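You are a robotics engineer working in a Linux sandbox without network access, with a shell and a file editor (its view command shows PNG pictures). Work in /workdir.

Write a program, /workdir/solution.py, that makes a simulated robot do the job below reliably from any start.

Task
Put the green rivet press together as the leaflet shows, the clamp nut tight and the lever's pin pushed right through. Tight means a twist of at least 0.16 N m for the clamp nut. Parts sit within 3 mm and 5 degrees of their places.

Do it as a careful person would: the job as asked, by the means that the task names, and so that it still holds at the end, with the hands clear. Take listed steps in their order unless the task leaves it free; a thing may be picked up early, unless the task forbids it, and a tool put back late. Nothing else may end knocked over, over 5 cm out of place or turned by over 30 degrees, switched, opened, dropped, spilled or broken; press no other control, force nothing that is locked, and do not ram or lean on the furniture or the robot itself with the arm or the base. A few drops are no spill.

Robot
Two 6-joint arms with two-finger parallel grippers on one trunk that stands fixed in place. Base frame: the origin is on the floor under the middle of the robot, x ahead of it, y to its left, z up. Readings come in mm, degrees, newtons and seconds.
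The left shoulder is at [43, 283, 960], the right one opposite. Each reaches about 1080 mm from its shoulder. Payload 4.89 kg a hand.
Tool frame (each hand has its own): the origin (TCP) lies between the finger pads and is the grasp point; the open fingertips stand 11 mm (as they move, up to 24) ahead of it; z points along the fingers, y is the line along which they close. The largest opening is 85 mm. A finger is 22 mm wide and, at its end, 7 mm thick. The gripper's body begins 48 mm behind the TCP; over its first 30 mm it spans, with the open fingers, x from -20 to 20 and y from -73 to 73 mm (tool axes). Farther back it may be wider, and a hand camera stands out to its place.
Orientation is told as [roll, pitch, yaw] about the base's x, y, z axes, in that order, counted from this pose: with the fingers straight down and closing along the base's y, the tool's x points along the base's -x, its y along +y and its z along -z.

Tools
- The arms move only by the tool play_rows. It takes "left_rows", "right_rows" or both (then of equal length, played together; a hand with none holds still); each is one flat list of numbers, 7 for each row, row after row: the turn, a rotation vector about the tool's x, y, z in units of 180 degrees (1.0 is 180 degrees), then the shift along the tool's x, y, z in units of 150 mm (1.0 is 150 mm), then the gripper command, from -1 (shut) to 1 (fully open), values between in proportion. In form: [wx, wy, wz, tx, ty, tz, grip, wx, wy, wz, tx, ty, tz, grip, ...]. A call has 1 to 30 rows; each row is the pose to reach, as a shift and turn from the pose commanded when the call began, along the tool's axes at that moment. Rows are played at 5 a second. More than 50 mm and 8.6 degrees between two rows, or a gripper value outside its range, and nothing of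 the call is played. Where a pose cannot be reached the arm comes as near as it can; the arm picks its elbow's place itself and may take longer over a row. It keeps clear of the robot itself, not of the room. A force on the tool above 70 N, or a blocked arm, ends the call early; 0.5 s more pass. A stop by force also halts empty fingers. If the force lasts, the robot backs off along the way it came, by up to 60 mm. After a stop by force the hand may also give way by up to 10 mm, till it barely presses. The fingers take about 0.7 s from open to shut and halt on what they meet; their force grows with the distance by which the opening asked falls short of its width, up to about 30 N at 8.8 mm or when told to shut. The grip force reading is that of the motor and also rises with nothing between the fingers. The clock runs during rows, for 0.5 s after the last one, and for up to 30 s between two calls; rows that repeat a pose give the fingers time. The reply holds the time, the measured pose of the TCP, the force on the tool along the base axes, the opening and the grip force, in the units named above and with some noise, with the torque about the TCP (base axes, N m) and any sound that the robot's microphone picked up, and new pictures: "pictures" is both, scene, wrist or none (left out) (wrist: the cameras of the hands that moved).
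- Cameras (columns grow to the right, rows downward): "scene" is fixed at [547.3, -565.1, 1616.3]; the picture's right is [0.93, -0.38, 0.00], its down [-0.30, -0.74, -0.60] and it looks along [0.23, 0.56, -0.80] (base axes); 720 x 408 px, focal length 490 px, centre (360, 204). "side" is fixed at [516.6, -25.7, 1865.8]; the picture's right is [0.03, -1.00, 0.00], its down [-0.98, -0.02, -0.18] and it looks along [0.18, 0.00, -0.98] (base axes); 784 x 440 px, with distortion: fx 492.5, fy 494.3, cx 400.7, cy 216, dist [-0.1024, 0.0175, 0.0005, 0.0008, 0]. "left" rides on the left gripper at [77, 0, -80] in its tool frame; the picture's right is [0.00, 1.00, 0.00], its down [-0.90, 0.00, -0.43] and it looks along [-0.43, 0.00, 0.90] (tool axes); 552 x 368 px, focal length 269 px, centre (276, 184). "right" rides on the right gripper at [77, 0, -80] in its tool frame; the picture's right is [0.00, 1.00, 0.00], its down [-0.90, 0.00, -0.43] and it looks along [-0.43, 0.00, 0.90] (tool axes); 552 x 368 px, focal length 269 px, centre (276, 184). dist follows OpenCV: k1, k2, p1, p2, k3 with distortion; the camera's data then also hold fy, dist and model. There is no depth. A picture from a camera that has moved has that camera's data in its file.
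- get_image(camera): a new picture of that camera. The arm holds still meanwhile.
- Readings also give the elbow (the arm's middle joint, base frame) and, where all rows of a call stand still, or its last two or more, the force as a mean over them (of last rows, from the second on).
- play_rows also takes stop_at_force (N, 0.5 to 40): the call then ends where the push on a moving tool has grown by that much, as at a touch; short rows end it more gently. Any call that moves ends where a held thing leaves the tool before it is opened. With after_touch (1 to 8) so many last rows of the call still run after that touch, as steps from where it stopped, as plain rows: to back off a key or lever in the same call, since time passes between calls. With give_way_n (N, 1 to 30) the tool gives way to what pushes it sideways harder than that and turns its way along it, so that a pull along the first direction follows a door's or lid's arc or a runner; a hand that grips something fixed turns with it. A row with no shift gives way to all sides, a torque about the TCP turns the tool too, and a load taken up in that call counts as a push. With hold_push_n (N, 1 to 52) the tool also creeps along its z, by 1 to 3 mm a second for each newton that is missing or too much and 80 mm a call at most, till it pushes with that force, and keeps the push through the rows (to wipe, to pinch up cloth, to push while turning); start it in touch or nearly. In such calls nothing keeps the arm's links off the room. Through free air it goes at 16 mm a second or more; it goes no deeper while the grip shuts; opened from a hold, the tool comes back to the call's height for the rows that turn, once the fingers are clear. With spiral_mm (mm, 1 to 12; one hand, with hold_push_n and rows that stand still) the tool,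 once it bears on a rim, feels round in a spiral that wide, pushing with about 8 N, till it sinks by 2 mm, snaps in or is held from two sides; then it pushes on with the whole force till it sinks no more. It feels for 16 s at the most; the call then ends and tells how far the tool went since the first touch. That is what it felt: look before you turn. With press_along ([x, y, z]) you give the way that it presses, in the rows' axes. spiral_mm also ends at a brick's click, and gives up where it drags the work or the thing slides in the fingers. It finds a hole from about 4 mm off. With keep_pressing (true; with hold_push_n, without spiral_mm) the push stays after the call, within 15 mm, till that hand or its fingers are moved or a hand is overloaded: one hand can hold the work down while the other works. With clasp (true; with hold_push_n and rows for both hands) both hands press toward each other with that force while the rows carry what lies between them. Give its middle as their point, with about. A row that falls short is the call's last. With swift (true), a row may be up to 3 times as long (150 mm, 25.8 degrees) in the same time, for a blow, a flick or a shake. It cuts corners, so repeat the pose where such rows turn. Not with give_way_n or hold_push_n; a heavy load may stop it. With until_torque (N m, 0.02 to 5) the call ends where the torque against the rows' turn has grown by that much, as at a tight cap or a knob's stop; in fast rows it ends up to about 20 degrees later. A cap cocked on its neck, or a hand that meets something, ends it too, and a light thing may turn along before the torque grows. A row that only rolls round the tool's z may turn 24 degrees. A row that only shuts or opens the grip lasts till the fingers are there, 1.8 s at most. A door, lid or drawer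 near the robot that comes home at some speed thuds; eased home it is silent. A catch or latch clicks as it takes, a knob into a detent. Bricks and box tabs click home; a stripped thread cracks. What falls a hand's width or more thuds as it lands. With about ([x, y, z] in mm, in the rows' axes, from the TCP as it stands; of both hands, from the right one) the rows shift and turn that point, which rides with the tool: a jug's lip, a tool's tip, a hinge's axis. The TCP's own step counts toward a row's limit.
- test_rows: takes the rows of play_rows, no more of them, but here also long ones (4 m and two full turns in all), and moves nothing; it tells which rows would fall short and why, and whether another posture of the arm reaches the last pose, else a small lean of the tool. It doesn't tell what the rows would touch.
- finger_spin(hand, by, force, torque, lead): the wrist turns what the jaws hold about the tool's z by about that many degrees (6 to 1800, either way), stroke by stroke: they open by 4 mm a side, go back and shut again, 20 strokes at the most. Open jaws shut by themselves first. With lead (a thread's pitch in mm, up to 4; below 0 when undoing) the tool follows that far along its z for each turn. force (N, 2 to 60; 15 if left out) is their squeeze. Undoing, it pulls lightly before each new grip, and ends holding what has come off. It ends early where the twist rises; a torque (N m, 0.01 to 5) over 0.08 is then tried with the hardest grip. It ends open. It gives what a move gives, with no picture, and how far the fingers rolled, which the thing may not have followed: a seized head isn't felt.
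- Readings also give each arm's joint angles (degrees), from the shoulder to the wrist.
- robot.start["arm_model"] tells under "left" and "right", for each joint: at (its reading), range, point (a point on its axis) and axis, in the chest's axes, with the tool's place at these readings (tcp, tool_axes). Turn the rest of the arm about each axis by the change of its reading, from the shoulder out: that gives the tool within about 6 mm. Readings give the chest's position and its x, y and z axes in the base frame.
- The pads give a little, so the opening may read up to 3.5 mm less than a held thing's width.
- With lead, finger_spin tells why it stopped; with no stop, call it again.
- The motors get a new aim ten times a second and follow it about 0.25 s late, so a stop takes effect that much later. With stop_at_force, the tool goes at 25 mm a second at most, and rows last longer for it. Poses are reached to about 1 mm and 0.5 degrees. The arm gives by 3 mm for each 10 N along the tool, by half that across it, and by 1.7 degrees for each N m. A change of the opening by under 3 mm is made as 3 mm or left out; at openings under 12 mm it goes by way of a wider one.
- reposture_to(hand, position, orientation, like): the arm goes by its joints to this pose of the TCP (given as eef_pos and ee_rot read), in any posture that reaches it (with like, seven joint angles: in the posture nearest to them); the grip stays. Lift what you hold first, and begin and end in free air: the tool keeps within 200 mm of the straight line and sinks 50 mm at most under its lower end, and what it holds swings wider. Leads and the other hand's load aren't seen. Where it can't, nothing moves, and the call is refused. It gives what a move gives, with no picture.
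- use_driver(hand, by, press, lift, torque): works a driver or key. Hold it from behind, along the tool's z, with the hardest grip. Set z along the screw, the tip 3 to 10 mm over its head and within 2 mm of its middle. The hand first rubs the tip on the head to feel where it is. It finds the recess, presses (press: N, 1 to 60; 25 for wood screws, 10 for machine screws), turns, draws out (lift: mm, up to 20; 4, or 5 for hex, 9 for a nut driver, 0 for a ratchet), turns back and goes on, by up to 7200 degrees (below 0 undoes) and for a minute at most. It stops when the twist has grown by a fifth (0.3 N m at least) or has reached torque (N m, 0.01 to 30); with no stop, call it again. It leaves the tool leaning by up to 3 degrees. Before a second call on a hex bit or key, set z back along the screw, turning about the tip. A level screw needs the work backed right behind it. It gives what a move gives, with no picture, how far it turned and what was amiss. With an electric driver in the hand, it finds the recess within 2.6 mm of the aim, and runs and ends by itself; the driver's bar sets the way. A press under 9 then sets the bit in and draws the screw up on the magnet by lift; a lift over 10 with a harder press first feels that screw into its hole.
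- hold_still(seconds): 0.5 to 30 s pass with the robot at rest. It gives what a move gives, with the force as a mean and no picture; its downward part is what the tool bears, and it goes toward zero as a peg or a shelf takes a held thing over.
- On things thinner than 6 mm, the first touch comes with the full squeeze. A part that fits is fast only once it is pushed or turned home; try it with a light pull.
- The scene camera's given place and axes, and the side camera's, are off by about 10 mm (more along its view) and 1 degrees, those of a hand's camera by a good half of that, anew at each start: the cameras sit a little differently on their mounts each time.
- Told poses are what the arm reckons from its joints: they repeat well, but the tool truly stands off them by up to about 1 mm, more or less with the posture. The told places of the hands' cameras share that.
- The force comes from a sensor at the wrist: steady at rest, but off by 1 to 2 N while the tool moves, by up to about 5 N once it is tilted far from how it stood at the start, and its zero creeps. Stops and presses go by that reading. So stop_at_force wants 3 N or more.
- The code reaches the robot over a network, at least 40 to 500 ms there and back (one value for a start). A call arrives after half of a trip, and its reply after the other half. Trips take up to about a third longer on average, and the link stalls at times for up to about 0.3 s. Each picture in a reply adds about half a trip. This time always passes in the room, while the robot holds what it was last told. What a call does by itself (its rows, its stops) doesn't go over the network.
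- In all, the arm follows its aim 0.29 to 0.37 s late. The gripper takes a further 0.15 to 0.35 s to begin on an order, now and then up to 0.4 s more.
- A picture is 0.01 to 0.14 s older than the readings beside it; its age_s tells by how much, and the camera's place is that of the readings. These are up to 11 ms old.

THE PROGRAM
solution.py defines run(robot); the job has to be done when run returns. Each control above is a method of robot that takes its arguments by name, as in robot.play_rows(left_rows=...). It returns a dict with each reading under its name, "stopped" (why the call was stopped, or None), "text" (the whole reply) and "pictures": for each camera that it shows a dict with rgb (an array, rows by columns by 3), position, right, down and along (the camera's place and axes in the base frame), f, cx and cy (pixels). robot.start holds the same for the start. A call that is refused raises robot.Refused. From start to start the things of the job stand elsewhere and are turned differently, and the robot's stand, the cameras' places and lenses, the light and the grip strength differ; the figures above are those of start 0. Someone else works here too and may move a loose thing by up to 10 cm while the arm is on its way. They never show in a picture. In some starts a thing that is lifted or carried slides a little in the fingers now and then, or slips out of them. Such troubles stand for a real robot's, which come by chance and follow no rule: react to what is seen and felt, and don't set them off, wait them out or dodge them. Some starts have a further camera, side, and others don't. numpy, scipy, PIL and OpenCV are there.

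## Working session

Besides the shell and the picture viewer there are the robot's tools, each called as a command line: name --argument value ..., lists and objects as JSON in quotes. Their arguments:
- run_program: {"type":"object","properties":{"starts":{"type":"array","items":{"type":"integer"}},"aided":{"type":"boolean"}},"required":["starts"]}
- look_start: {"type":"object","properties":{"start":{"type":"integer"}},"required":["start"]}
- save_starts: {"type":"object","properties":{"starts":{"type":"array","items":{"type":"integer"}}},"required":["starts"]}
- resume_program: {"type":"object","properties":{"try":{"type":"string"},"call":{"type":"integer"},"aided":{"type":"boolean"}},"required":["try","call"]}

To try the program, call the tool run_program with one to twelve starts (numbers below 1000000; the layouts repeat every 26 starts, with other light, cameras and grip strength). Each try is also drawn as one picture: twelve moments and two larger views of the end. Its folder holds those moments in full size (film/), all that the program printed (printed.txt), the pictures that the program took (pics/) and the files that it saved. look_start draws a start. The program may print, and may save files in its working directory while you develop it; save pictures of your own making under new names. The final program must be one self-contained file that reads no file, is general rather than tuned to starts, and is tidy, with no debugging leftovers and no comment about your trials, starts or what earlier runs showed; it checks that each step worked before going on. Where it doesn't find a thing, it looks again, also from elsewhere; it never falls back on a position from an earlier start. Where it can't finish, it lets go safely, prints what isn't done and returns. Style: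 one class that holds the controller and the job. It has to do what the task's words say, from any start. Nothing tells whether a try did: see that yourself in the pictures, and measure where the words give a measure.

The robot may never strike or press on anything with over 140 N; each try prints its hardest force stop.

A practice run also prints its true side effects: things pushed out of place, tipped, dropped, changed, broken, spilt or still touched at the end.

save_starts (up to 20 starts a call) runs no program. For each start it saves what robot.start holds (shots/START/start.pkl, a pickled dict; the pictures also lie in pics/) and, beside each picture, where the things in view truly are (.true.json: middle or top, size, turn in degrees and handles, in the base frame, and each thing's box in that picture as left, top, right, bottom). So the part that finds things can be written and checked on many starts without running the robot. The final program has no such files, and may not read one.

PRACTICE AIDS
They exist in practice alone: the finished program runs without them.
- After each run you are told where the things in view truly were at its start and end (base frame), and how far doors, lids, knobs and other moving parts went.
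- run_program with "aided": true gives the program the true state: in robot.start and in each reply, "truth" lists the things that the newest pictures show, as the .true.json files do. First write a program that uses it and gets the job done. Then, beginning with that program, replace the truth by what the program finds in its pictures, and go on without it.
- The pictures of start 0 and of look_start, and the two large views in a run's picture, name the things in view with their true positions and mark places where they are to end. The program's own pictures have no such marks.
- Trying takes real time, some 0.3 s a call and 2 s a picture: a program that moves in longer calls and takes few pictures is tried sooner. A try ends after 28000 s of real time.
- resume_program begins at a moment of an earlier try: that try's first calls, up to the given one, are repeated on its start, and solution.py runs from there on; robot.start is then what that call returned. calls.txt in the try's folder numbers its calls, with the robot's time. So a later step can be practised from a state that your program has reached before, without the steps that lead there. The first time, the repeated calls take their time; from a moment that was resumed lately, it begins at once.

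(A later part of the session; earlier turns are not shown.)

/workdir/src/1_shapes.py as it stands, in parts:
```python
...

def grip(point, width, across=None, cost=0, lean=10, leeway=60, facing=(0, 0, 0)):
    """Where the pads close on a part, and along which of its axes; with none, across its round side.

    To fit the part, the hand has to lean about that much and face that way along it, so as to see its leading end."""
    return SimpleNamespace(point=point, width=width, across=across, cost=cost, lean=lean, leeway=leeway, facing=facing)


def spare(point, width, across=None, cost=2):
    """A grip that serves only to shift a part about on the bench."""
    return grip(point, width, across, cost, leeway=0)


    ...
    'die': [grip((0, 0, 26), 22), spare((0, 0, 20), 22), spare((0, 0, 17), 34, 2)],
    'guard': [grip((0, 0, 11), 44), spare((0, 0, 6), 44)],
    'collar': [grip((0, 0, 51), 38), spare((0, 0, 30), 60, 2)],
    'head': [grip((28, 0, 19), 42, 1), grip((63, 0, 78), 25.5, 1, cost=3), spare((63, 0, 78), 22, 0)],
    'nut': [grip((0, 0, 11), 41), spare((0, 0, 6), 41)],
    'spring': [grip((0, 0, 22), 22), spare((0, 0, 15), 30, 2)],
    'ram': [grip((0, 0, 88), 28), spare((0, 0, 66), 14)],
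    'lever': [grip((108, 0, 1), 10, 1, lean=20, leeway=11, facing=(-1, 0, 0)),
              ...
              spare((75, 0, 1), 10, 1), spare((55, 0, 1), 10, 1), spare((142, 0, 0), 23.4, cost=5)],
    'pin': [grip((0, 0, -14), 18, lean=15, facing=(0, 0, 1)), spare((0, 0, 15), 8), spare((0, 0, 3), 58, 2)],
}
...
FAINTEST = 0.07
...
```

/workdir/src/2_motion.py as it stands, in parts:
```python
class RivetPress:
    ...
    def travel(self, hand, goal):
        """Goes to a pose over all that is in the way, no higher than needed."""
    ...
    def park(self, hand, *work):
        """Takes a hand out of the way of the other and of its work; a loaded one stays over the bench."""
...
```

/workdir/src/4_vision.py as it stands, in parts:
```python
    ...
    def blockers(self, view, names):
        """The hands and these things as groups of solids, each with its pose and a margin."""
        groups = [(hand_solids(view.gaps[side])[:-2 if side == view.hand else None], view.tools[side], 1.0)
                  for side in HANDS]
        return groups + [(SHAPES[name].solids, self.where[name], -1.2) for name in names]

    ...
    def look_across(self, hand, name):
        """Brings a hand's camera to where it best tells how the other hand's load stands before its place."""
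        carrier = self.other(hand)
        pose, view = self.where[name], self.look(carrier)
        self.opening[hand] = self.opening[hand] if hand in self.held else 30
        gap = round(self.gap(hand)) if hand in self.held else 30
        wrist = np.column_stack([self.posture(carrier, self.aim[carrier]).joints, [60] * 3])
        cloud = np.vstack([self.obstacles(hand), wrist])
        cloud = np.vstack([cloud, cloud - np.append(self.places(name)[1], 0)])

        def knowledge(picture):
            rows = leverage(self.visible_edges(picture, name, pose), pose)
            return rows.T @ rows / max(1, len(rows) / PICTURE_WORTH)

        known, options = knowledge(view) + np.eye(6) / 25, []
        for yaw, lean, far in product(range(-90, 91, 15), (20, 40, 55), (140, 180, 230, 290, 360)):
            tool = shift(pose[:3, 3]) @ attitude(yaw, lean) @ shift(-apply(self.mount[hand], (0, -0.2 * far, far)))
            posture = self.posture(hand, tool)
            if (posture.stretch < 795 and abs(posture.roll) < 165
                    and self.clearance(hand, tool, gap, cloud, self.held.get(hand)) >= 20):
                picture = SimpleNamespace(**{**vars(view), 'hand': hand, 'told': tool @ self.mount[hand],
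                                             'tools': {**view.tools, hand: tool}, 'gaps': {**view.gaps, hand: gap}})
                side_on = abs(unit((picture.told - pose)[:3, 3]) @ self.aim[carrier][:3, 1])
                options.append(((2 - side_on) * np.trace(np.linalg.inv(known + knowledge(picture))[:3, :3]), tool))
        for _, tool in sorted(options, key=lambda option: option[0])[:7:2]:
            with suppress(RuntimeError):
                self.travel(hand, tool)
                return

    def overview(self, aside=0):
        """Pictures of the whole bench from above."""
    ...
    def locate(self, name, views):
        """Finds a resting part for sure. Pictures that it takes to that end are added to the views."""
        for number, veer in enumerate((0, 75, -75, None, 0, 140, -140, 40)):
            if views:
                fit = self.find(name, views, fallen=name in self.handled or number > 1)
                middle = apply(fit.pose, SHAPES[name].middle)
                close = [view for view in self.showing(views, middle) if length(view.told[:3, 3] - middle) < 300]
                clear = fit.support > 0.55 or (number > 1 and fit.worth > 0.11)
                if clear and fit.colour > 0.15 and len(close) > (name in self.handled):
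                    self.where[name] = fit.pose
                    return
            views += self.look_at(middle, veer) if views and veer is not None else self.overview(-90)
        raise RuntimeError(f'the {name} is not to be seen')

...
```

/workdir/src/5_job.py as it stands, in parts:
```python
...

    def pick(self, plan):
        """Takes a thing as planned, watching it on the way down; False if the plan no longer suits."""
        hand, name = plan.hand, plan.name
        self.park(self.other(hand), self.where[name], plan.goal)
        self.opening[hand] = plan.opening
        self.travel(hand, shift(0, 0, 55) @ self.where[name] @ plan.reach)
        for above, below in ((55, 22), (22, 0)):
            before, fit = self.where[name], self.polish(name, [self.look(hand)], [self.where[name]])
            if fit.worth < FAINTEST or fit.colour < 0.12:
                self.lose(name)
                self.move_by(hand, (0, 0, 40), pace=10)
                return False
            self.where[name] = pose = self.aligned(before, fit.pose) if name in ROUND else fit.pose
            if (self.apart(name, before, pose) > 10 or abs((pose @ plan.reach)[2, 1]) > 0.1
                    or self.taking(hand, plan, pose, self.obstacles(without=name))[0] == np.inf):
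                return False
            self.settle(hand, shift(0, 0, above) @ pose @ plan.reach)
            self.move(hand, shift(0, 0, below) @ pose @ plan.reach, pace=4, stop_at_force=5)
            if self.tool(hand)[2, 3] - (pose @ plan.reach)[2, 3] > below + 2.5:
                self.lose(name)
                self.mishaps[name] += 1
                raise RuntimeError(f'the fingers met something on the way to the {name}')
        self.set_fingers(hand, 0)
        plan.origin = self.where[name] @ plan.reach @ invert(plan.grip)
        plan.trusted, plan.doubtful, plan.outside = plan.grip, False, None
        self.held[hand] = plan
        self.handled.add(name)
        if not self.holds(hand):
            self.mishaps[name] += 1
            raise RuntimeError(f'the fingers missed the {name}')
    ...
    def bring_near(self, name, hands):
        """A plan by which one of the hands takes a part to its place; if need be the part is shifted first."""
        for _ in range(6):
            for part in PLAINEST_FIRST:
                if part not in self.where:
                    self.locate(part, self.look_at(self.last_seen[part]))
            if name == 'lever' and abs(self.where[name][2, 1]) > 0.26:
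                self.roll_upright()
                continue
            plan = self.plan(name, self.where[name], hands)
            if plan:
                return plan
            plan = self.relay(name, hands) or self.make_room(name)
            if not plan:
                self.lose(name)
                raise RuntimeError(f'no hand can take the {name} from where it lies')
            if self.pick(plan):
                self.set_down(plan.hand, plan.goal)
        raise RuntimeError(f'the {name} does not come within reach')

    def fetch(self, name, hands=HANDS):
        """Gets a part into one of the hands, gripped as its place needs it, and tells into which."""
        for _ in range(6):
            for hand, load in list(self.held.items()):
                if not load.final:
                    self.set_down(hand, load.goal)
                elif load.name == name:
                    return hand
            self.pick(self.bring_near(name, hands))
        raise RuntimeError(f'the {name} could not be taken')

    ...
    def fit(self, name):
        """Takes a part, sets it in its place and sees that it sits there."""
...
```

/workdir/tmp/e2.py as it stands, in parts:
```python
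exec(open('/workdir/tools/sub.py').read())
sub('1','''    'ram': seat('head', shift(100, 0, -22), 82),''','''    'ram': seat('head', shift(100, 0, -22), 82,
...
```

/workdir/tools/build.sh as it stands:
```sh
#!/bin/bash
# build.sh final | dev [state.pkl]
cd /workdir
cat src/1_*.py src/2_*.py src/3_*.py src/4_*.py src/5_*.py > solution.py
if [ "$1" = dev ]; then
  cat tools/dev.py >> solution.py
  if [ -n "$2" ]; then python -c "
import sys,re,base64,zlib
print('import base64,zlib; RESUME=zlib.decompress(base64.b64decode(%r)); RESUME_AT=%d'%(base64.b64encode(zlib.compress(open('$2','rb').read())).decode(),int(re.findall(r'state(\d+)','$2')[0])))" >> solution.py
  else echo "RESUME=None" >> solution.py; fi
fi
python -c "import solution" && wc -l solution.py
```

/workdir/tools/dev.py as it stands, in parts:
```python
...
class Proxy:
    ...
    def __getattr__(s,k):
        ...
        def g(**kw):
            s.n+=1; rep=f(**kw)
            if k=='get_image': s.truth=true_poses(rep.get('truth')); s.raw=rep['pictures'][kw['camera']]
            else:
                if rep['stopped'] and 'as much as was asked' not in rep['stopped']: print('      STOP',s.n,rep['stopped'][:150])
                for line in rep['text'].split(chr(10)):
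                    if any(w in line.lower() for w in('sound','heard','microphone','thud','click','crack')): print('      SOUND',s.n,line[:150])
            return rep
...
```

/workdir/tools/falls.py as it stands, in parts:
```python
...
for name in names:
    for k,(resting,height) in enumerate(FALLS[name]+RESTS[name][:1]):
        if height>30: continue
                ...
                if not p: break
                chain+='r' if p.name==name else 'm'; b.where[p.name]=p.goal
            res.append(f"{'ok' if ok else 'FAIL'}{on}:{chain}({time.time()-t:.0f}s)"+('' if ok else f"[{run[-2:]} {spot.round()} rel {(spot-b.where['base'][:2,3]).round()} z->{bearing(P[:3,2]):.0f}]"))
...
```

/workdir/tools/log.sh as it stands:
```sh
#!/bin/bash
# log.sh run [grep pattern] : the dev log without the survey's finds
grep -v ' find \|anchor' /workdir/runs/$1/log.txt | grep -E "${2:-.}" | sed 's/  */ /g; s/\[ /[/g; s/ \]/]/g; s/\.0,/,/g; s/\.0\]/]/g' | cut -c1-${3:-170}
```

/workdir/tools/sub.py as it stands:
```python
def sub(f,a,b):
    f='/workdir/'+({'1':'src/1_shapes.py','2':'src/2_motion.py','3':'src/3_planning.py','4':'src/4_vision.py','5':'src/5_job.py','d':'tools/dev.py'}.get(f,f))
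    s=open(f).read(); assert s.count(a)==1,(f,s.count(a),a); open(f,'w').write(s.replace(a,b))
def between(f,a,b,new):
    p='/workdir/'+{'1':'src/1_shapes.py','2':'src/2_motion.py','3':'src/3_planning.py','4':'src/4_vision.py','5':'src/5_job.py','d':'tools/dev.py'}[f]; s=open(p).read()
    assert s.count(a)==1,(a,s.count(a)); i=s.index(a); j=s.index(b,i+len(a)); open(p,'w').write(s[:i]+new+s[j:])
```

View /tmp/o.png

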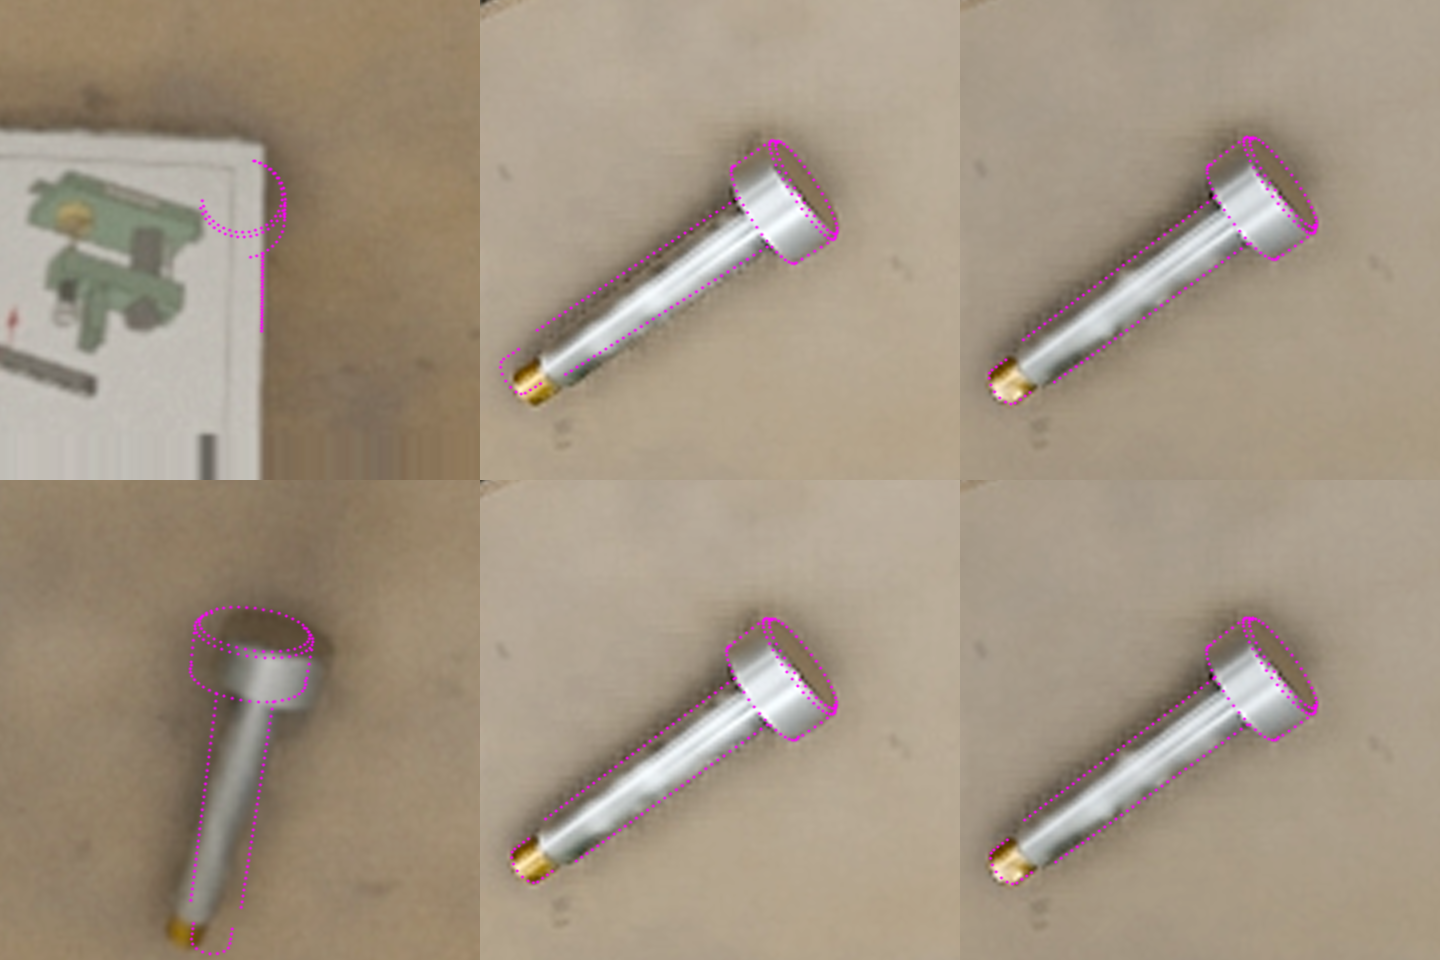

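```bash
cd /workdir && export OMP_NUM_THREADS=1 OPENBLAS_NUM_THREADS=1; ls -l --time-style=full-iso runs/04[345]*/film.png | awk '{print $7,$9}' | cut -c1-8,19-; grep -h ' plan .*->' runs/04[123]*/log.txt | awk '{n=$4; print n, $(NF-1)}' | sort | uniq -c | awk '{printf "%s:%s x%s  ",$2,$3,$1}'; cp -r src /tmp/src_v2; cat > /tmp/e.py <<'EOF'
exec(open('/workdir/tools/sub.py').read())
sub('1', "lean=10, leeway=60, facing=(0, 0, 0)):", "lean=10, leeway=45, facing=(0, 0, 1)):")
sub('1', "'ram': [grip((0, 0, 88), 28), ", "'ram': [grip((0, 0, 88), 28, leeway=60), ")
sub('1', "grip((0, 0, -14), 18, lean=15, facing=(0, 0, 1))", "grip((0, 0, -14), 18, lean=15)")
sub('4', "self.where[name], -1.2) for name in names]", "self.where[name], 6 if name == 'leaflet' else -1.2) for name in names]")
sub('4', "(number > 1 and fit.worth > 0.11)", "(number > 1 and fit.worth > (0.11 if number < 5 else FAINTEST))")
sub('4', """                self.travel(hand, tool)
                return
""", """                self.travel(hand, tool)
                return
            self.park(hand)
""")
sub('5', "            if fit.worth < FAINTEST or fit.colour < 0.12:\n", "            if fit.support < 0.7 and (fit.worth < FAINTEST or fit.colour < 0.12):\n")
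sub('5', """                self.mishaps[name] += 1
                raise RuntimeError(f'the fingers met""", """                raise self.mishap(name, f'the fingers met""")
sub('5', """            self.mishaps[name] += 1
            raise RuntimeError(f'the fingers missed the {name}')""", """            raise self.mishap(name, f'the fingers missed the {name}')""")
sub('5', "raise RuntimeError(f'the {name} does not come within reach')", "raise self.mishap(name, f'the {name} does not come within reach')")
sub('5', "raise RuntimeError(f'the {name} could not be taken')", "raise self.mishap(name, f'the {name} could not be taken')")
sub('5', """    def pick(self, plan):
""", """    def mishap(self, name, text):
        \"\"\"Counts a failure to take a part, so that the next try goes differently, and gives the error to raise.\"\"\"
        self.mishaps[name] += 1
        return RuntimeError(text)

    def pick(self, plan):
""")
EOF
python /tmp/e.py; tools/build.sh dev; awk 'length>120' src/*.py
sed -i 's/FALLS\[name\]+RESTS\[name\]\[:1\]/[f for f in FALLS[name] if abs(f[0][2,2])<.3]/' tools/falls.py
(timeout 400 python tools/falls.py 1 14 die collar guard > /tmp/f1.txt 2>&1 &) ; timeout 400 python tools/falls.py 1 14 ram ram spring nut > /tmp/f2.txt 2>&1; sleep 20; cat /tmp/f1.txt /tmp/f2.txt
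```

```text
00:00:00 runs/043_start26/film.png
00:00:00 runs/043_start30/film.png
00:00:00 runs/043_start32/film.png
00:00:00 runs/043_start33/film.png
00:00:00 runs/043_start40/film.png
00:00:00 runs/043_start41/film.png
00:00:00 runs/043_start42/film.png
00:00:00 runs/043_start43/film.png
00:00:00 runs/043_start44/film.png
00:00:00 runs/043_start45/film.png
00:00:00 runs/044_start26/film.png
00:00:00 runs/045_start52/film.png
00:00:00 runs/045_start53/film.png
00:00:00 runs/045_start54/film.png
00:00:00 runs/045_start55/film.png
00:00:00 runs/045_start56/film.png
00:00:00 runs/045_start57/film.png
collar:-50 x1  collar:10 x19  collar:15 x1  collar:30 x4  collar:40 x1  die:-0 x10  die:0 x5  die:10 x9  guard:-0 x3  guard:0 x9  guard:10 x11  guard:15 x2  head:-0 x1  head:0 x1  head:10 x22  lever:13 x10  lever:17 x20  lever:18 x9  lever:23 x3  lever:27 x5  lever:28 x5  nut:10 x16  nut:15 x1  nut:40 x6  pin:15 x20  pin:30 x1  pin:40 x1  ram:10 x19  ram:15 x6  ram:20 x1  ram:55 x20  ram:9 x1  spring:10 x6  spring:11 x10  spring:15 x1  spring:16 x1  spring:20 x2  spring:31 x2  spring:32 x1  spring:41 x1  spring:45 x1  1770 solution.py
ram [85.  0.  0.] FAIL:(1s)[41 [814. -69.] rel [  24. -169.] z->22] ok:r(1s) ok:r(1s) okP:(1s) ok:(1s) ok:(0s) FAIL:(1s)[44 [917. -75.] rel [127. -75.] z->-167] ok:r(2s) FAIL:m(3s)[30 [920. -60.] rel [  80. -110.] z->53] ok:r(1s) ok:(1s) FAILP:(2s)[42 [770.  21.] rel [-20. -80.] z->33] ok:(1s) ok:r(3s)
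ram [85.  0.  0.] ok:r(2s) ok:r(1s) ok:(0s) okP:(1s) ok:(0s) ok:r(1s) FAIL:m(3s)[30 [ 887. -104.] rel [  46. -154.] z->47] ok:r(1s) FAILP:(2s)[41 [807. -28.] rel [  17. -128.] z->41] ok:(1s) ok:(0s) ok:r(1s) FAILP:(2s)[43 [822. -17.] rel [ 32. -67.] z->128] ok:r(2s)
spring [90.  0.  0.] ok:(1s) ok:r(3s) ok:(1s) ok:r(5s) ok:r(3s) ok:r(6s) ok:r(4s) ok:r(2s) ok:r(2s) ok:r(4s) ok:r(5s) ok:r(2s) ok:m(5s) ok:(1s)
nut [90.  0.  0.] FAIL:(1s)[30 [926.  38.] rel [ 86. -12.] z->89] FAIL:(1s)[30 [1045.  169.] rel [204. 119.] z->-152] FAIL:m(10s)[32 [789. 125.] rel [-1. 75.] z->-150] ok:r(17s) FAIL:rrrrrr(23s)[40 [889. 105.] rel [100. 104.] z->0] FAIL:rrrrrr(19s)[30 [945. 168.] rel [105. 118.] z->48] ok:r(15s) ok:r(18s) FAIL:rrrrrr(19s)[44 [867. 244.] rel [ 77. 244.] z->26] FAIL:rrrrrr(32s)[42 [821. 214.] rel [ 31. 114.] z->-99] FAIL:rrrrrr(27s)[45 [817. 254.] rel [-23. 105.] z->-14] FAILP:(1s)[30 [880.  -9.] rel [ 40. -59.] z->-72] FAIL:rrrrrr(21s)[40 [933.  -5.] rel [144.  -6.] z->21] ok:r(15s)
```

```bash
cd /workdir && export OMP_NUM_THREADS=1 OPENBLAS_NUM_THREADS=1 && cat /tmp/f1.txt; pkill -f falls.py; grep -H ' plan collar.*lean -50' runs/04[123]*/log.txt | cut -c1-200; cat > /tmp/e.py <<'EOF'
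exec(open('/workdir/tools/sub.py').read())
sub('1', "spare((0, 0, 66), 14)],", "*(spare((0, 0, z), 14, cost=5 - z / 22) for z in (66, 42, 18))],")
sub('1', "[grip((0, 0, 11), 44),", "[grip((0, 0, 11), 44, leeway=60, facing=(0, 0, 0)),")
sub('1', "[grip((0, 0, 11), 41),", "[grip((0, 0, 11), 41, leeway=60, facing=(0, 0, 0)),")
EOF
python /tmp/e.py; tools/build.sh dev; awk 'length>120' src/*.py
(timeout 300 python tools/falls.py 1 10 die collar  > /tmp/f1.txt 2>&1 &) ; timeout 300 python tools/falls.py 1 14 ram ram > /tmp/f2.txt 2>&1; sleep 100; cat /tmp/f1.txt /tmp/f2.txt
```

```text
runs/041_start32/log.txt:[225 604s]   plan collar left cost 3.2 open 56 w 38 pick [605.4  30.  775. ] yaw 0 lean 40 -> [794.3  65.6 824.5] yaw 75 lean -50 1s
1770 solution.py
ram [85.  0.  0.] ok:r(3s) ok:r(1s) ok:r(1s) okP:(1s) ok:(1s) ok:(0s) ok:r(2s) ok:r(3s) FAIL:m(6s)[30 [920. -60.] rel [  80. -110.] z->53] ok:r(1s) ok:(1s) okP:r(4s) ok:(1s) ok:r(5s)
ram [85.  0.  0.] ok:r(2s) ok:r(1s) ok:(1s) okP:(1s) ok:(0s) ok:r(1s) ok:mr(6s) ok:r(2s) okP:r(4s) ok:(1s) ok:(0s) ok:r(1s) FAILP:(4s)[43 [822. -17.] rel [ 32. -67.] z->128] ok:r(2s)
```

```bash
cd /workdir && export OMP_NUM_THREADS=1 OPENBLAS_NUM_THREADS=1 && sleep 60; cat /tmp/f1.txt; pkill -f falls.py; (timeout 200 python tools/falls.py 1 3 die  > /tmp/f1.txt 2>&1 &) ; timeout 200 python tools/falls.py 1 3 collar; sleep 30; cat /tmp/f1.txt
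```

```text
collar [90.  0.  0.] ok:r(4s) ok:r(3s) ok:r(2s)
```

```bash
cd /workdir && export OMP_NUM_THREADS=1 OPENBLAS_NUM_THREADS=1 && cat /tmp/f1.txt; pkill -f falls.py; timeout -s INT 40 python tools/falls.py 1 3 die 2>&1 | tail -20
```

```text
Traceback (most recent call last):
  File "/workdir/tools/falls.py", line 35, in <module>
    if b.plan(name,b.where[name],hands): ok=True; break
       ~~~~~~^^^^^^^^^^^^^^^^^^^^^^^^^^
  File "<string>", line 694, in plan
  File "<string>", line 669, in taking
  File "<string>", line 633, in bother
  File "<string>", line 616, in clearance
KeyboardInterrupt
```

```bash
cd /workdir && export OMP_NUM_THREADS=1 OPENBLAS_NUM_THREADS=1 && ps aux | grep -c falls; sed "s/chain+='r' if p.name==name else 'm';/print(p.name,p.hand,round(p.cost,1),p.goal[:3,3],p.goal[:3,2],round(time.time()-t),flush=True); chain+='r';/" tools/falls.py > /tmp/falls2.py; timeout -s INT 70 python /tmp/falls2.py 1 3 die 2>&1 | head -12
```

```text
1
die left 4.1 [622.9   0.  750.6] [ 1. -0.  0.] 16
die left 6.3 [640.    0.  739.6] [0. 0. 1.] 29
die right 4.2 [622.9   0.  750.6] [ 1. -0.  0.] 13
die left 6.3 [640.    0.  739.6] [0. 0. 1.] 27
Traceback (most recent call last):
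  File "/tmp/falls2.py", line 35, in <module>
    if b.plan(name,b.where[name],hands): ok=True; break
       ~~~~~~^^^^^^^^^^^^^^^^^^^^^^^^^^
  File "<string>", line 697, in plan
  File "<string>", line 680, in best_goal
  File "<string>", line 633, in bother
  File "<string>", line 616, in clearance
```

```bash
cd /workdir && cat > /tmp/e.py <<'EOF'
exec(open('/workdir/tools/sub.py').read())
sub('d', "            s.n+=1; rep=f(**kw)\n", "            s.n+=1; rep=f(**kw)\n            if s.n>1350: raise KeyError('dev cap')\n")
EOF
python /tmp/e.py; tools/build.sh dev
```

```text
1771 solution.py
```

run_program --starts '[54,55,58,59]' --aided true

```text
start 54: the program ran to its end; ended at 1985 s after 844 calls; force stops 0; side effects: none; picture: runs/046_start54/film.png
truly, at the start (base frame, mm): brass rivet die middle [880.0, -170.0, 793.0], turned -90.0 degrees; die guard middle [853.0, 369.0, 749.0], turned -112.0 degrees; column collar middle [672.0, 126.0, 770.0], turned -178.0 degrees; press head middle [714.0, 240.0, 786.0], turned -15.0 degrees; return spring middle [894.0, 134.0, 755.0], turned 82.0 degrees; press ram middle [947.0, -301.0, 787.0], turned 50.0 degrees; press lever middle [776.0, -88.0, 751.0], turned -177.0 degrees; pivot pin middle [865.0, -322.0, 748.0], turned -84.0 degrees; clamp nut middle [951.0, 277.0, 748.0], turned -48.0 degrees
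truly, at the end (base frame, mm): brass rivet die middle [790.0, 0.0, 763.0], turned 88.0 degrees; die guard middle [789.0, 0.0, 769.0], turned 172.0 degrees; column collar middle [790.0, 100.0, 790.0], turned -93.0 degrees; press head middle [790.0, 60.0, 866.0], turned -90.0 degrees; return spring middle [789.0, -1.0, 864.0], turned -47.0 degrees; press ram middle [789.0, 0.0, 844.0], turned 117.0 degrees; press lever middle [790.0, -66.0, 897.0], turned -90.0 degrees; pivot pin middle [779.0, 36.0, 901.0], turned -90.0 degrees; clamp nut middle [790.0, 100.0, 858.0], turned -97.0 degrees
[844 1985s] END cpu 414

start 55: the program crashed; ended at 4459 s after 1351 calls; force stops 0; side effects: rp spring on the floor; picture: runs/046_start55/film.png
truly, at the start (base frame, mm): brass rivet die middle [880.0, -70.0, 793.0], turned -90.0 degrees; die guard middle [632.0, 390.0, 749.0], turned 24.0 degrees; column collar middle [918.0, 234.0, 770.0], turned -154.0 degrees; press head middle [843.0, 488.0, 786.0], turned 100.0 degrees; return spring middle [706.0, 30.0, 755.0], turned 87.0 degrees; press ram middle [715.0, 246.0, 787.0], turned -3.0 degrees; press lever middle [771.0, -125.0, 751.0], turned -79.0 degrees; pivot pin middle [864.0, -193.0, 748.0], turned -98.0 degrees; clamp nut middle [845.0, 299.0, 748.0], turned -113.0 degrees
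truly, at the end (base frame, mm): brass rivet die middle [790.0, 100.0, 763.0], turned 146.0 degrees; die guard middle [790.0, 101.0, 769.0], turned -36.0 degrees; column collar middle [791.0, 200.0, 790.0], turned -165.0 degrees; press head middle [790.0, 161.0, 866.0], turned -91.0 degrees; return spring middle [349.0, 91.0, 11.0], turned 70.0 degrees; press ram middle [715.0, 246.0, 787.0], turned -3.0 degrees; press lever middle [771.0, -125.0, 751.0], turned -79.0 degrees; pivot pin middle [864.0, -193.0, 748.0], turned -98.0 degrees; clamp nut middle [790.0, 200.0, 858.0], turned -101.0 degrees
Traceback (most recent call last):
  File "solution.py", line 1770, in run
    b.run(); b.say('END',f'cpu {time.process_time():.0f}')
    ~~~~~^^
  File "solution.py", line 1613, in run
    self.attempt(title, steps[title])
    ~~~~~~~~~~~~^^^^^^^^^^^^^^^^^^^^^
  File "solution.py", line 1764, in attempt
    return super().attempt(title,logged)
           ~~~~~~~~~~~~~~~^^^^^^^^^^^^^^
  File "solution.py", line 1594, in attempt
    step()
    ~~~~^^
  File "solution.py", line 1762, in logged
    try: step()
         ~~~~^^
  File "solution.py", line 1754, in fit
    super().fit(name)
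    ~~~~~~~~~~~^^^^^^
  File "solution.py", line 1411, in fit
    hand = self.fetch(name)
  File "solution.py", line 1322, in fetch
    self.pick(self.bring_near(name, hands))
              ~~~~~~~~~~~~~~~^^^^^^^^^^^^^
  File "solution.py", line 1299, in bring_near
    self.locate(part, self.look_at(self.last_seen[part]))
    ~~~~~~~~~~~^^^^^^^^^^^^^^^^^^^^^^^^^^^^^^^^^^^^^^^^^^
  File "solution.py", line 1115, in locate
    views += self.look_at(middle, veer) if views and veer is not None else self.overview(-90)
                                                                           ~~~~~~~~~~~~~^^^^^
  File "solution.py", line 1101, in overview
    views.append(self.look(hand))
                 ~~~~~~~~~^^^^^^
  File "solution.py", line 1665, in look
    v=super().look(hand); v.n=s.robot.n; v.truth=s.robot.truth
  File "solution.py", line 753, in look
    shot = self.robot.get_image(camera=hand)['pictures'][hand]
           ~~~~~~~~~~~~~~~~~~~~^^^^^^^^^^^^^
  File "solution.py", line 1648, in g
    if s.n>1350: raise KeyError('dev cap')
                 ^^^^^^^^^^^^^^^^^^^^^^^^^
KeyError: 'dev cap'

start 58: the program ran to its end; ended at 2286 s after 903 calls; force stops 0; side effects: none; picture: runs/046_start58/film.png
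truly, at the start (base frame, mm): brass rivet die middle [880.0, -220.0, 793.0], turned -90.0 degrees; die guard middle [976.0, 256.0, 749.0], turned -73.0 degrees; column collar middle [964.0, 11.0, 770.0], turned 148.0 degrees; press head middle [744.0, 342.0, 786.0], turned 136.0 degrees; return spring middle [781.0, 157.0, 755.0], turned -45.0 degrees; press ram middle [911.0, -145.0, 787.0], turned 178.0 degrees; press lever middle [730.0, -323.0, 751.0], turned 76.0 degrees; pivot pin middle [890.0, -365.0, 748.0], turned -104.0 degrees; clamp nut middle [885.0, 166.0, 748.0], turned 111.0 degrees
truly, at the end (base frame, mm): brass rivet die middle [790.0, -50.0, 763.0], turned 177.0 degrees; die guard middle [790.0, -49.0, 769.0], turned 8.0 degrees; column collar middle [790.0, 50.0, 790.0], turned 91.0 degrees; press head middle [790.0, 11.0, 866.0], turned -90.0 degrees; return spring middle [790.0, -50.0, 864.0], turned 157.0 degrees; press ram middle [790.0, -50.0, 844.0], turned -151.0 degrees; press lever middle [790.0, -116.0, 897.0], turned -90.0 degrees; pivot pin middle [780.0, -14.0, 901.0], turned -90.0 degrees; clamp nut middle [790.0, 50.0, 858.0], turned 79.0 degrees
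[903 2286s] END cpu 445

start 59: the program crashed; ended at 4135 s after 1351 calls; force stops 0; side effects: rp ram on the floor; picture: runs/046_start59/film.png
truly, at the start (base frame, mm): brass rivet die middle [880.0, -170.0, 793.0], turned -90.0 degrees; die guard middle [905.0, 435.0, 749.0], turned -14.0 degrees; column collar middle [834.0, 220.0, 770.0], turned 82.0 degrees; press head middle [762.0, 415.0, 786.0], turned 108.0 degrees; return spring middle [1039.0, -196.0, 755.0], turned 91.0 degrees; press ram middle [637.0, -262.0, 787.0], turned 72.0 degrees; press lever middle [725.0, -63.0, 751.0], turned -31.0 degrees; pivot pin middle [958.0, -321.0, 748.0], turned -85.0 degrees; clamp nut middle [856.0, 294.0, 748.0], turned 70.0 degrees
truly, at the end (base frame, mm): brass rivet die middle [790.0, 0.0, 763.0], turned -107.0 degrees; die guard middle [790.0, 0.0, 769.0], turned 75.0 degrees; column collar middle [790.0, 99.0, 790.0], turned 161.0 degrees; press head middle [790.0, 60.0, 866.0], turned -90.0 degrees; return spring middle [790.0, 0.0, 864.0], turned -16.0 degrees; press ram middle [182.0, 415.0, 10.0], turned 90.0 degrees; press lever middle [725.0, -63.0, 751.0], turned -31.0 degrees; pivot pin middle [958.0, -321.0, 748.0], turned -85.0 degrees; clamp nut middle [790.0, 100.0, 858.0], turned 25.0 degrees; leaflet middle [1123.0, 152.0, 873.0], turned -87.0 degrees
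Traceback (most recent call last):
  File "solution.py", line 1770, in run
    b.run(); b.say('END',f'cpu {time.process_time():.0f}')
    ~~~~~^^
  File "solution.py", line 1613, in run
    self.attempt(title, steps[title])
    ~~~~~~~~~~~~^^^^^^^^^^^^^^^^^^^^^
  File "solution.py", line 1764, in attempt
    return super().attempt(title,logged)
           ~~~~~~~~~~~~~~~^^^^^^^^^^^^^^
  File "solution.py", line 1594, in attempt
    step()
    ~~~~^^
  File "solution.py", line 1762, in logged
    try: step()
         ~~~~^^
  File "solution.py", line 1754, in fit
    super().fit(name)
    ~~~~~~~~~~~^^^^^^
  File "solution.py", line 1406, in fit
    if name == 'ram' and name in self.handled and not self.inspect('spring'):
                                                      ~~~~~~~~~~~~^^^^^^^^^^
  File "solution.py", line 1394, in inspect
    views = [view for veer in (-50, 20, 90) for view in self.look_at(apply(goal, SHAPES[name].middle), veer, 15)]
                                                        ~~~~~~~~~~~~^^^^^^^^^^^^^^^^^^^^^^^^^^^^^^^^^^^^^^^^^^^^
  File "solution.py", line 1058, in look_at
    self.travel(hand, pose)
    ~~~~~~~~~~~^^^^^^^^^^^^
  File "solution.py", line 578, in travel
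    if not self.follow(hand, poses):
           ~~~~~~~~~~~^^^^^^^^^^^^^
  File "solution.py", line 1725, in follow
    p=s.tool(hand); r=super().follow(hand,poses,**o)
                      ~~~~~~~~~~~~~~^^^^^^^^^^^^^^^^
  File "solution.py", line 529, in follow
    self.reply = self.robot.play_rows(**{hand + '_rows': rows}, **options)
                 ~~~~~~~~~~~~~~~~~~~~^^^^^^^^^^^^^^^^^^^^^^^^^^^^^^^^^^^^^
  File "solution.py", line 1648, in g
    if s.n>1350: raise KeyError('dev cap')
                 ^^^^^^^^^^^^^^^^^^^^^^^^^
KeyError: 'dev cap'
```

```bash
cd /workdir; tools/log.sh 046_start55 . 190 | sed -n '/STEP fit spring/,$p' | grep -v ' head \[' | head -30; echo; tools/log.sh 046_start59 . 190 | sed -n '/STEP fit ram/,$p' | grep -v ' head \[' | head -30
```

```text
[594 1469s] STEP fit spring cpu 284
[597 1483s] polish spring col 0.55 sup 0.73 err [-0.2 0.6 -0.3] true [706, 30, 755] yaw 87 tilt 0
[602 1490s] polish spring col 0.00 sup 0.27 err [-16. -79.7 -0.3] true [719, 88, 755] yaw 90 tilt 0
[602 1490s] LOSE spring err [-13.2 -57.4 -0.3] true [719, 88, 755] yaw 90 tilt 0
[607 1498s] refind spring [719.9 87.6 754.5] up 1.0 views 1 col 0.62 sup 0.86 err [0.9 -0.4 -0.5] 1s
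[610 1512s] polish spring col 0.62 sup 0.70 err [-0. 0. -0.7] true [719, 88, 755] yaw 90 tilt 0
[615 1519s] polish spring col 0.65 sup 0.75 err [-0.4 -0.3 -0.6] true [719, 88, 755] yaw 90 tilt 0
[621 1529s] hold spring gap 22.0 F 24.0 shift [-0.6 0.4 -0.1] turn [-0. -0. 0.] sup 0.57 err [0.6 -0.1 -0.6] true [719, 88, 800] yaw 90 tilt 0
 STOP 622 stopped in row 18 (left hand): the held thing left the tool; the commanded pose is now the measured one
[622 1534s] TROUBLE RuntimeError('the left hand was stopped on its way') ['fit', 'lay', 'set_down', 'travel']
spring: the left hand was stopped on its way
[622 1534s] LOSE spring err [-32.2 3.4 3.7] true [719, 88, 800] yaw 90 tilt 0
[626 1543s] STEP fit spring cpu 302
[631 1551s] refind spring [704. 9. 750.] up 0.0 views 1 col 0.70 sup 0.86 err [1. -2. -1.] 7s
[634 1561s] refind spring [703.8 10.3 750.1] up -0.0 views 2 col 0.79 sup 0.76 err [0.8 -0.7 -0.9] 13s
[634 1561s] plan spring none 0s
[634 1561s] RELAY spring right cost 5.0 open 40 w 22 pick [705.2 -11.3 767.5] yaw -266 lean 40 -> [631.3 75.1 776.] yaw -240 lean -50 5s
[640 1594s] polish spring col 0.67 sup 0.87 err [0.1 1.5 -0.5] true [703, 11, 751] yaw 4 tilt 90
[644 1600s] polish spring col 0.47 sup 0.74 err [0.4 1.5 -0.2] true [703, 11, 751] yaw 4 tilt 90
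[650 1610s] hold spring gap 21.2 F 24.2 shift [0.2 -0.2 0.3] turn [0. 0. 0.] sup 0.80 err [-0.3 1.8 -0.1] true [703, 11, 796] yaw 3 tilt 90
[658 1628s] plan spring left cost 1.5 open 40 w 22 pick [637. 60.8 778.7] yaw -15 lean 10 -> [789.4 96.3 887.8] yaw 89 lean 11 4s
[666 1652s] polish spring col 0.62 sup 0.90 
[669 1657s] polish spring col 0.57 sup 0.84 
[675 1667s] hold spring gap 22.0 F 23.7 shift [0.2 0.2 -0.8] turn [-0. 0. 0.] sup 0.81 err [0.4 0.4 0.2] true [640, 60, 800] yaw 47 tilt 180
 STOP 676 stopped in row 20 (left hand): the held thing left the tool; the commanded pose is now the measured one
 SOUND 676 heard: thud, thud
[676 1672s] TROUBLE RuntimeError('the left hand was stopped on its way') ['fit', 'fit', 'present', 'travel']
spring: the left hand was stopped on its way
[676 1672s] LOSE spring err [105.1 27.2 155.] true [640, 60, 800] yaw 47 tilt 180
 SOUND 677 heard: thud

[697 1648s] STEP fit ram cpu 280
[706 1683s] polish ram col 0.34 sup 0.84 err [1.6 -0.5 0.4] true [637, -262, 787] yaw 72 tilt 0
[709 1687s] polish ram col 0.31 sup 0.80 err [1.6 -0.5 0.6] true [637, -262, 787] yaw 72 tilt 0
[712 1693s] TROUBLE RuntimeError('the fingers missed the ram') ['logged', 'fit', 'lay', 'pick']
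ram: the fingers missed the ram
[712 1693s] LOSE ram err [1.6 -0.5 0.6] true [637, -262, 787] yaw 72 tilt 0
[716 1701s] STEP fit ram cpu 294
[730 1732s] refind spring [789.7 -0.5 864.9] up 1.0 views 3 col 0.70 sup 0.71 err [-0.3 -0.5 0.9] 25s
[730 1732s] sits spring True [-0.6 -0.2 0.1] sup 0.71 col 0.70 views 3 worth 0.41 least 0.00 err [0. -0.7 0.1] true [790, 0, 864] yaw -16 tilt 179
[733 1756s] refind ram [632.6 -12.5 750.4] up 0.1 views 1 col 0.09 sup 0.32 err [125.6 -433.5 -270.6] 7s
[737 1768s] refind ram [578.8 283.7 750.4] up 0.1 views 2 col 0.22 sup 0.31 err [71.8 -137.3 -270.6] 8s
 SOUND 741 heard: thud
[744 1790s] refind ram [667.1 -38.8 770.4] up 0.1 views 3 col 0.35 sup 0.38 err [485.1 -453.8 760.4] 14s
[751 1816s] refind ram [718.7 -55.6 808.1] up -1.0 views 4 col 0.21 sup 0.43 err [536.7 -470.6 798.1] 21s
[778 1883s] refind ram [550.3 -340. 806.9] up -1.0 views 10 col 0.17 sup 0.34 err [368.3 -755. 796.9] 24s
[783 1914s] refind ram [748.9 14.1 786.9] up -1.0 views 11 col 0.15 sup 0.30 err [566.9 -400.9 776.9] 38s
[789 1952s] refind ram [1027.2 70.4 770.5] up 0.1 views 12 col 0.45 sup 0.52 err [845.2 -344.6 760.5] 29s
[794 1991s] refind ram [1027.9 272.9 750.4] up 0.1 views 13 col 0.67 sup 0.36 err [845.9 -142.1 740.4] 32s
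[798 2027s] TROUBLE RuntimeError('the ram is not to be seen') ['fit', 'fetch', 'bring_near', 'locate']
ram: the ram is not to be seen
[801 2034s] STEP fit ram cpu 451
[814 2061s] refind spring [789.6 -0.5 865.1] up 1.0 views 3 col 0.70 sup 0.75 err [-0.4 -0.5 1.1] 18s
[814 2061s] sits spring True [-0.6 0.4 -2.3] sup 0.72 col 0.68 views 3 worth 0.41 least 0.00 err [-0. -0.1 -2.3] true [790, 0, 864] yaw -16 tilt 179
[818 2086s] refind ram [671. -23.4 750.4] up 0.1 views 1 col 0.45 sup 0.47 err [489. -438.4 740.4] 6s
[821 2096s] refind ram [815.6 1.9 806.9] up 1.0 views 2 col 0.00 sup 0.38 err [633.6 -413.1 796.9] 7s
[826 2116s] refind ram [578.2 173.5 786.9] up -1.0 views 3 col 0.21 sup 0.28 err [396.2 -241.5 776.9] 11s
[829 2133s] refind ram [780.1 8.5 805.6] up 1.0 views 4 col 0.42 sup 0.41 err [598.1 -406.5 795.6] 16s
[853 2195s] refind ram [579.9 93.4 770.5] up 0.1 views 10 col 0.18 sup 0.28 err [397.9 -321.6 760.5] 26s
[859 2234s] refind ram [550.4 -340.5 806.9] up -1.0 views 11 col 0.11 sup 0.39 err [368.4 -755.5 796.9] 25s
[865 2272s] refind ram [566.4 59.3 770.3] up 0.1 views 12 col 0.13 sup 0.29 err [384.4 -355.7 760.3] 30s
```

```bash
cd /workdir && for s in 54 58; do echo "== $s"; tools/log.sh 046_start$s 'TROUBLE|PECKS|SOUND|SHORT|push pin|sits.*False' 140; done; for s in 55 59; do echo "== $s"; tools/log.sh 046_start$s 'TROUBLE|PECKS|SOUND|SHORT' 120 | head -14; done
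```

```text
== 54
[337 851s] TROUBLE RuntimeError('the left hand was stopped on its way') ['fit', 'lay', 'set_down', 'travel']
[571 1419s] SHORT [644.7 84.1 980.3] [573.4 -203. 1057.9] time_s: 1419.0 | left_eef_pos: [780.1, -15.9, 895.6] | left_ee_rot: [-0.3, 50.4, -
[578 1430s] SHORT [586.8 117.4 1005.6] [549.2 -183.3 1060.3] time_s: 1430.2 | left_eef_pos: [780.2, -15.6, 895.5] | left_ee_rot: [-0.3, 50.4
[586 1443s] SHORT [563.3 61. 1005.6] [543.5 -168.5 1061.1] time_s: 1443.0 | left_eef_pos: [780.4, -15.5, 895.7] | left_ee_rot: [-0.3, 50.4, 
[628 1502s] push spring PECKS -1.8 0.1 0.1 3.2 3.2 3.1 3.3 2.7 3.0 3.0 0.0 [-0.3, 0, 1.9]
[720 1755s] push ram PECKS 82.9 1.1 [0.5, 1.1, 0.4]
[815 1933s] push pin PECKS 20.8 20.9 -0.3 [-5.1, -0.7, -0.5]
== 58
[340 904s] push collar PECKS 91.7 91.8 91.5 91.7 91.6 91.4 91.6 [-0.4, -0.6, 0.3]
[340 904s] TROUBLE RuntimeError('the collar does not go in') ['fit', 'fit', 'insert', 'insert']
[636 1622s] TROUBLE RuntimeError('the right hand was stopped on its way') ['fit', 'fit', 'present', 'travel']
[703 1810s] push spring PECKS -0.5 2.3 -0.5 [-0.1, 1, 3.8]
[735 1892s] TROUBLE RuntimeError('the ram has slipped out') ['lay', 'pick', 'check_hold', 'check_hold']
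[873 2226s] push pin 3.9 [0.5, -1.9, -0.4]
== 55
[147 438s] TROUBLE RuntimeError('the left hand was stopped on its way') ['fit', 'fit', 'present', 'travel']
[228 665s] TROUBLE RuntimeError('there is no free way for the right hand') ['fit', 'lay', 'pick', 'travel']
[329 888s] push collar PECKS 90.8 59.6 53.4 55.5 36.9 34.9 35.3 [-2.4, -2.5, 0.7]
[329 888s] TROUBLE RuntimeError('the collar does not go in') ['fit', 'fit', 'insert', 'insert']
[622 1534s] TROUBLE RuntimeError('the left hand was stopped on its way') ['fit', 'lay', 'set_down', 'travel']
 SOUND 676 heard: thud, thud
[676 1672s] TROUBLE RuntimeError('the left hand was stopped on its way') ['fit', 'fit', 'present', 'travel']
 SOUND 677 heard: thud
[741 1990s] TROUBLE RuntimeError('the spring is not to be seen') ['fit', 'fetch', 'bring_near', 'locate']
[813 2316s] TROUBLE RuntimeError('the spring is not to be seen') ['fit', 'fetch', 'bring_near', 'locate']
[884 2645s] TROUBLE RuntimeError('the spring is not to be seen') ['fit', 'fetch', 'bring_near', 'locate']
[964 2978s] TROUBLE RuntimeError('the spring is not to be seen') ['fit', 'fetch', 'bring_near', 'locate']
[1048 3325s] TROUBLE RuntimeError('the spring is not to be seen') ['fit', 'fetch', 'bring_near', 'locate']
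[1125 3663s] TROUBLE RuntimeError('the spring is not to be seen') ['fit', 'fetch', 'bring_near', 'locate']
== 59
[556 1403s] SHORT [670.7 116.9 980.8] [577.9 -208.6 1059.7] time_s: 1403.1 | left_eef_pos: [779.8, -17, 896] | left_ee_r
[564 1416s] SHORT [586.2 115.6 1006.2] [549.2 -185.4 1058.5] time_s: 1416.0 | left_eef_pos: [779.8, -16.9, 896.1] | left
[570 1427s] SHORT [562.8 59.2 1006.2] [542.3 -168.8 1060.] time_s: 1426.9 | left_eef_pos: [779.6, -16.8, 896.3] | left_e
[610 1486s] push spring PECKS -1.3 -1.5 -1.4 -1.2 -1.6 1.5 1.5 0.9 1.3 1.5 1.1 [2.5, -0.7, 3]
[610 1486s] TROUBLE RuntimeError('the spring does not go in') ['fit', 'fit', 'insert', 'insert']
[623 1507s] SHORT [672. 118.4 981.7] [579.7 -207.5 1060.3] time_s: 1507.4 | left_eef_pos: [781.2, -14.7, 898.4] | left_e
[630 1519s] SHORT [624.8 165.6 1007.1] [559.4 -196.1 1060.6] time_s: 1519.1 | left_eef_pos: [781.1, -14.8, 898.4] | left
[637 1531s] SHORT [564.1 60.7 1007.1] [543.6 -168.7 1060.7] time_s: 1531.1 | left_eef_pos: [781.1, -14.7, 898.4] | left_
[677 1591s] push spring PECKS 0.5 1.3 0.7 1.4 1.4 1.3 1.1 1.0 0.7 1.4 -1.5 [2.5, -0.2, 5.6]
[712 1693s] TROUBLE RuntimeError('the fingers missed the ram') ['logged', 'fit', 'lay', 'pick']
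 SOUND 741 heard: thud
[798 2027s] TROUBLE RuntimeError('the ram is not to be seen') ['fit', 'fetch', 'bring_near', 'locate']
[877 2360s] TROUBLE RuntimeError('the ram is not to be seen') ['fit', 'fetch', 'bring_near', 'locate']
[891 2385s] TROUBLE RuntimeError('the spring is out of its place') ['logged', 'fit', 'fit']
```

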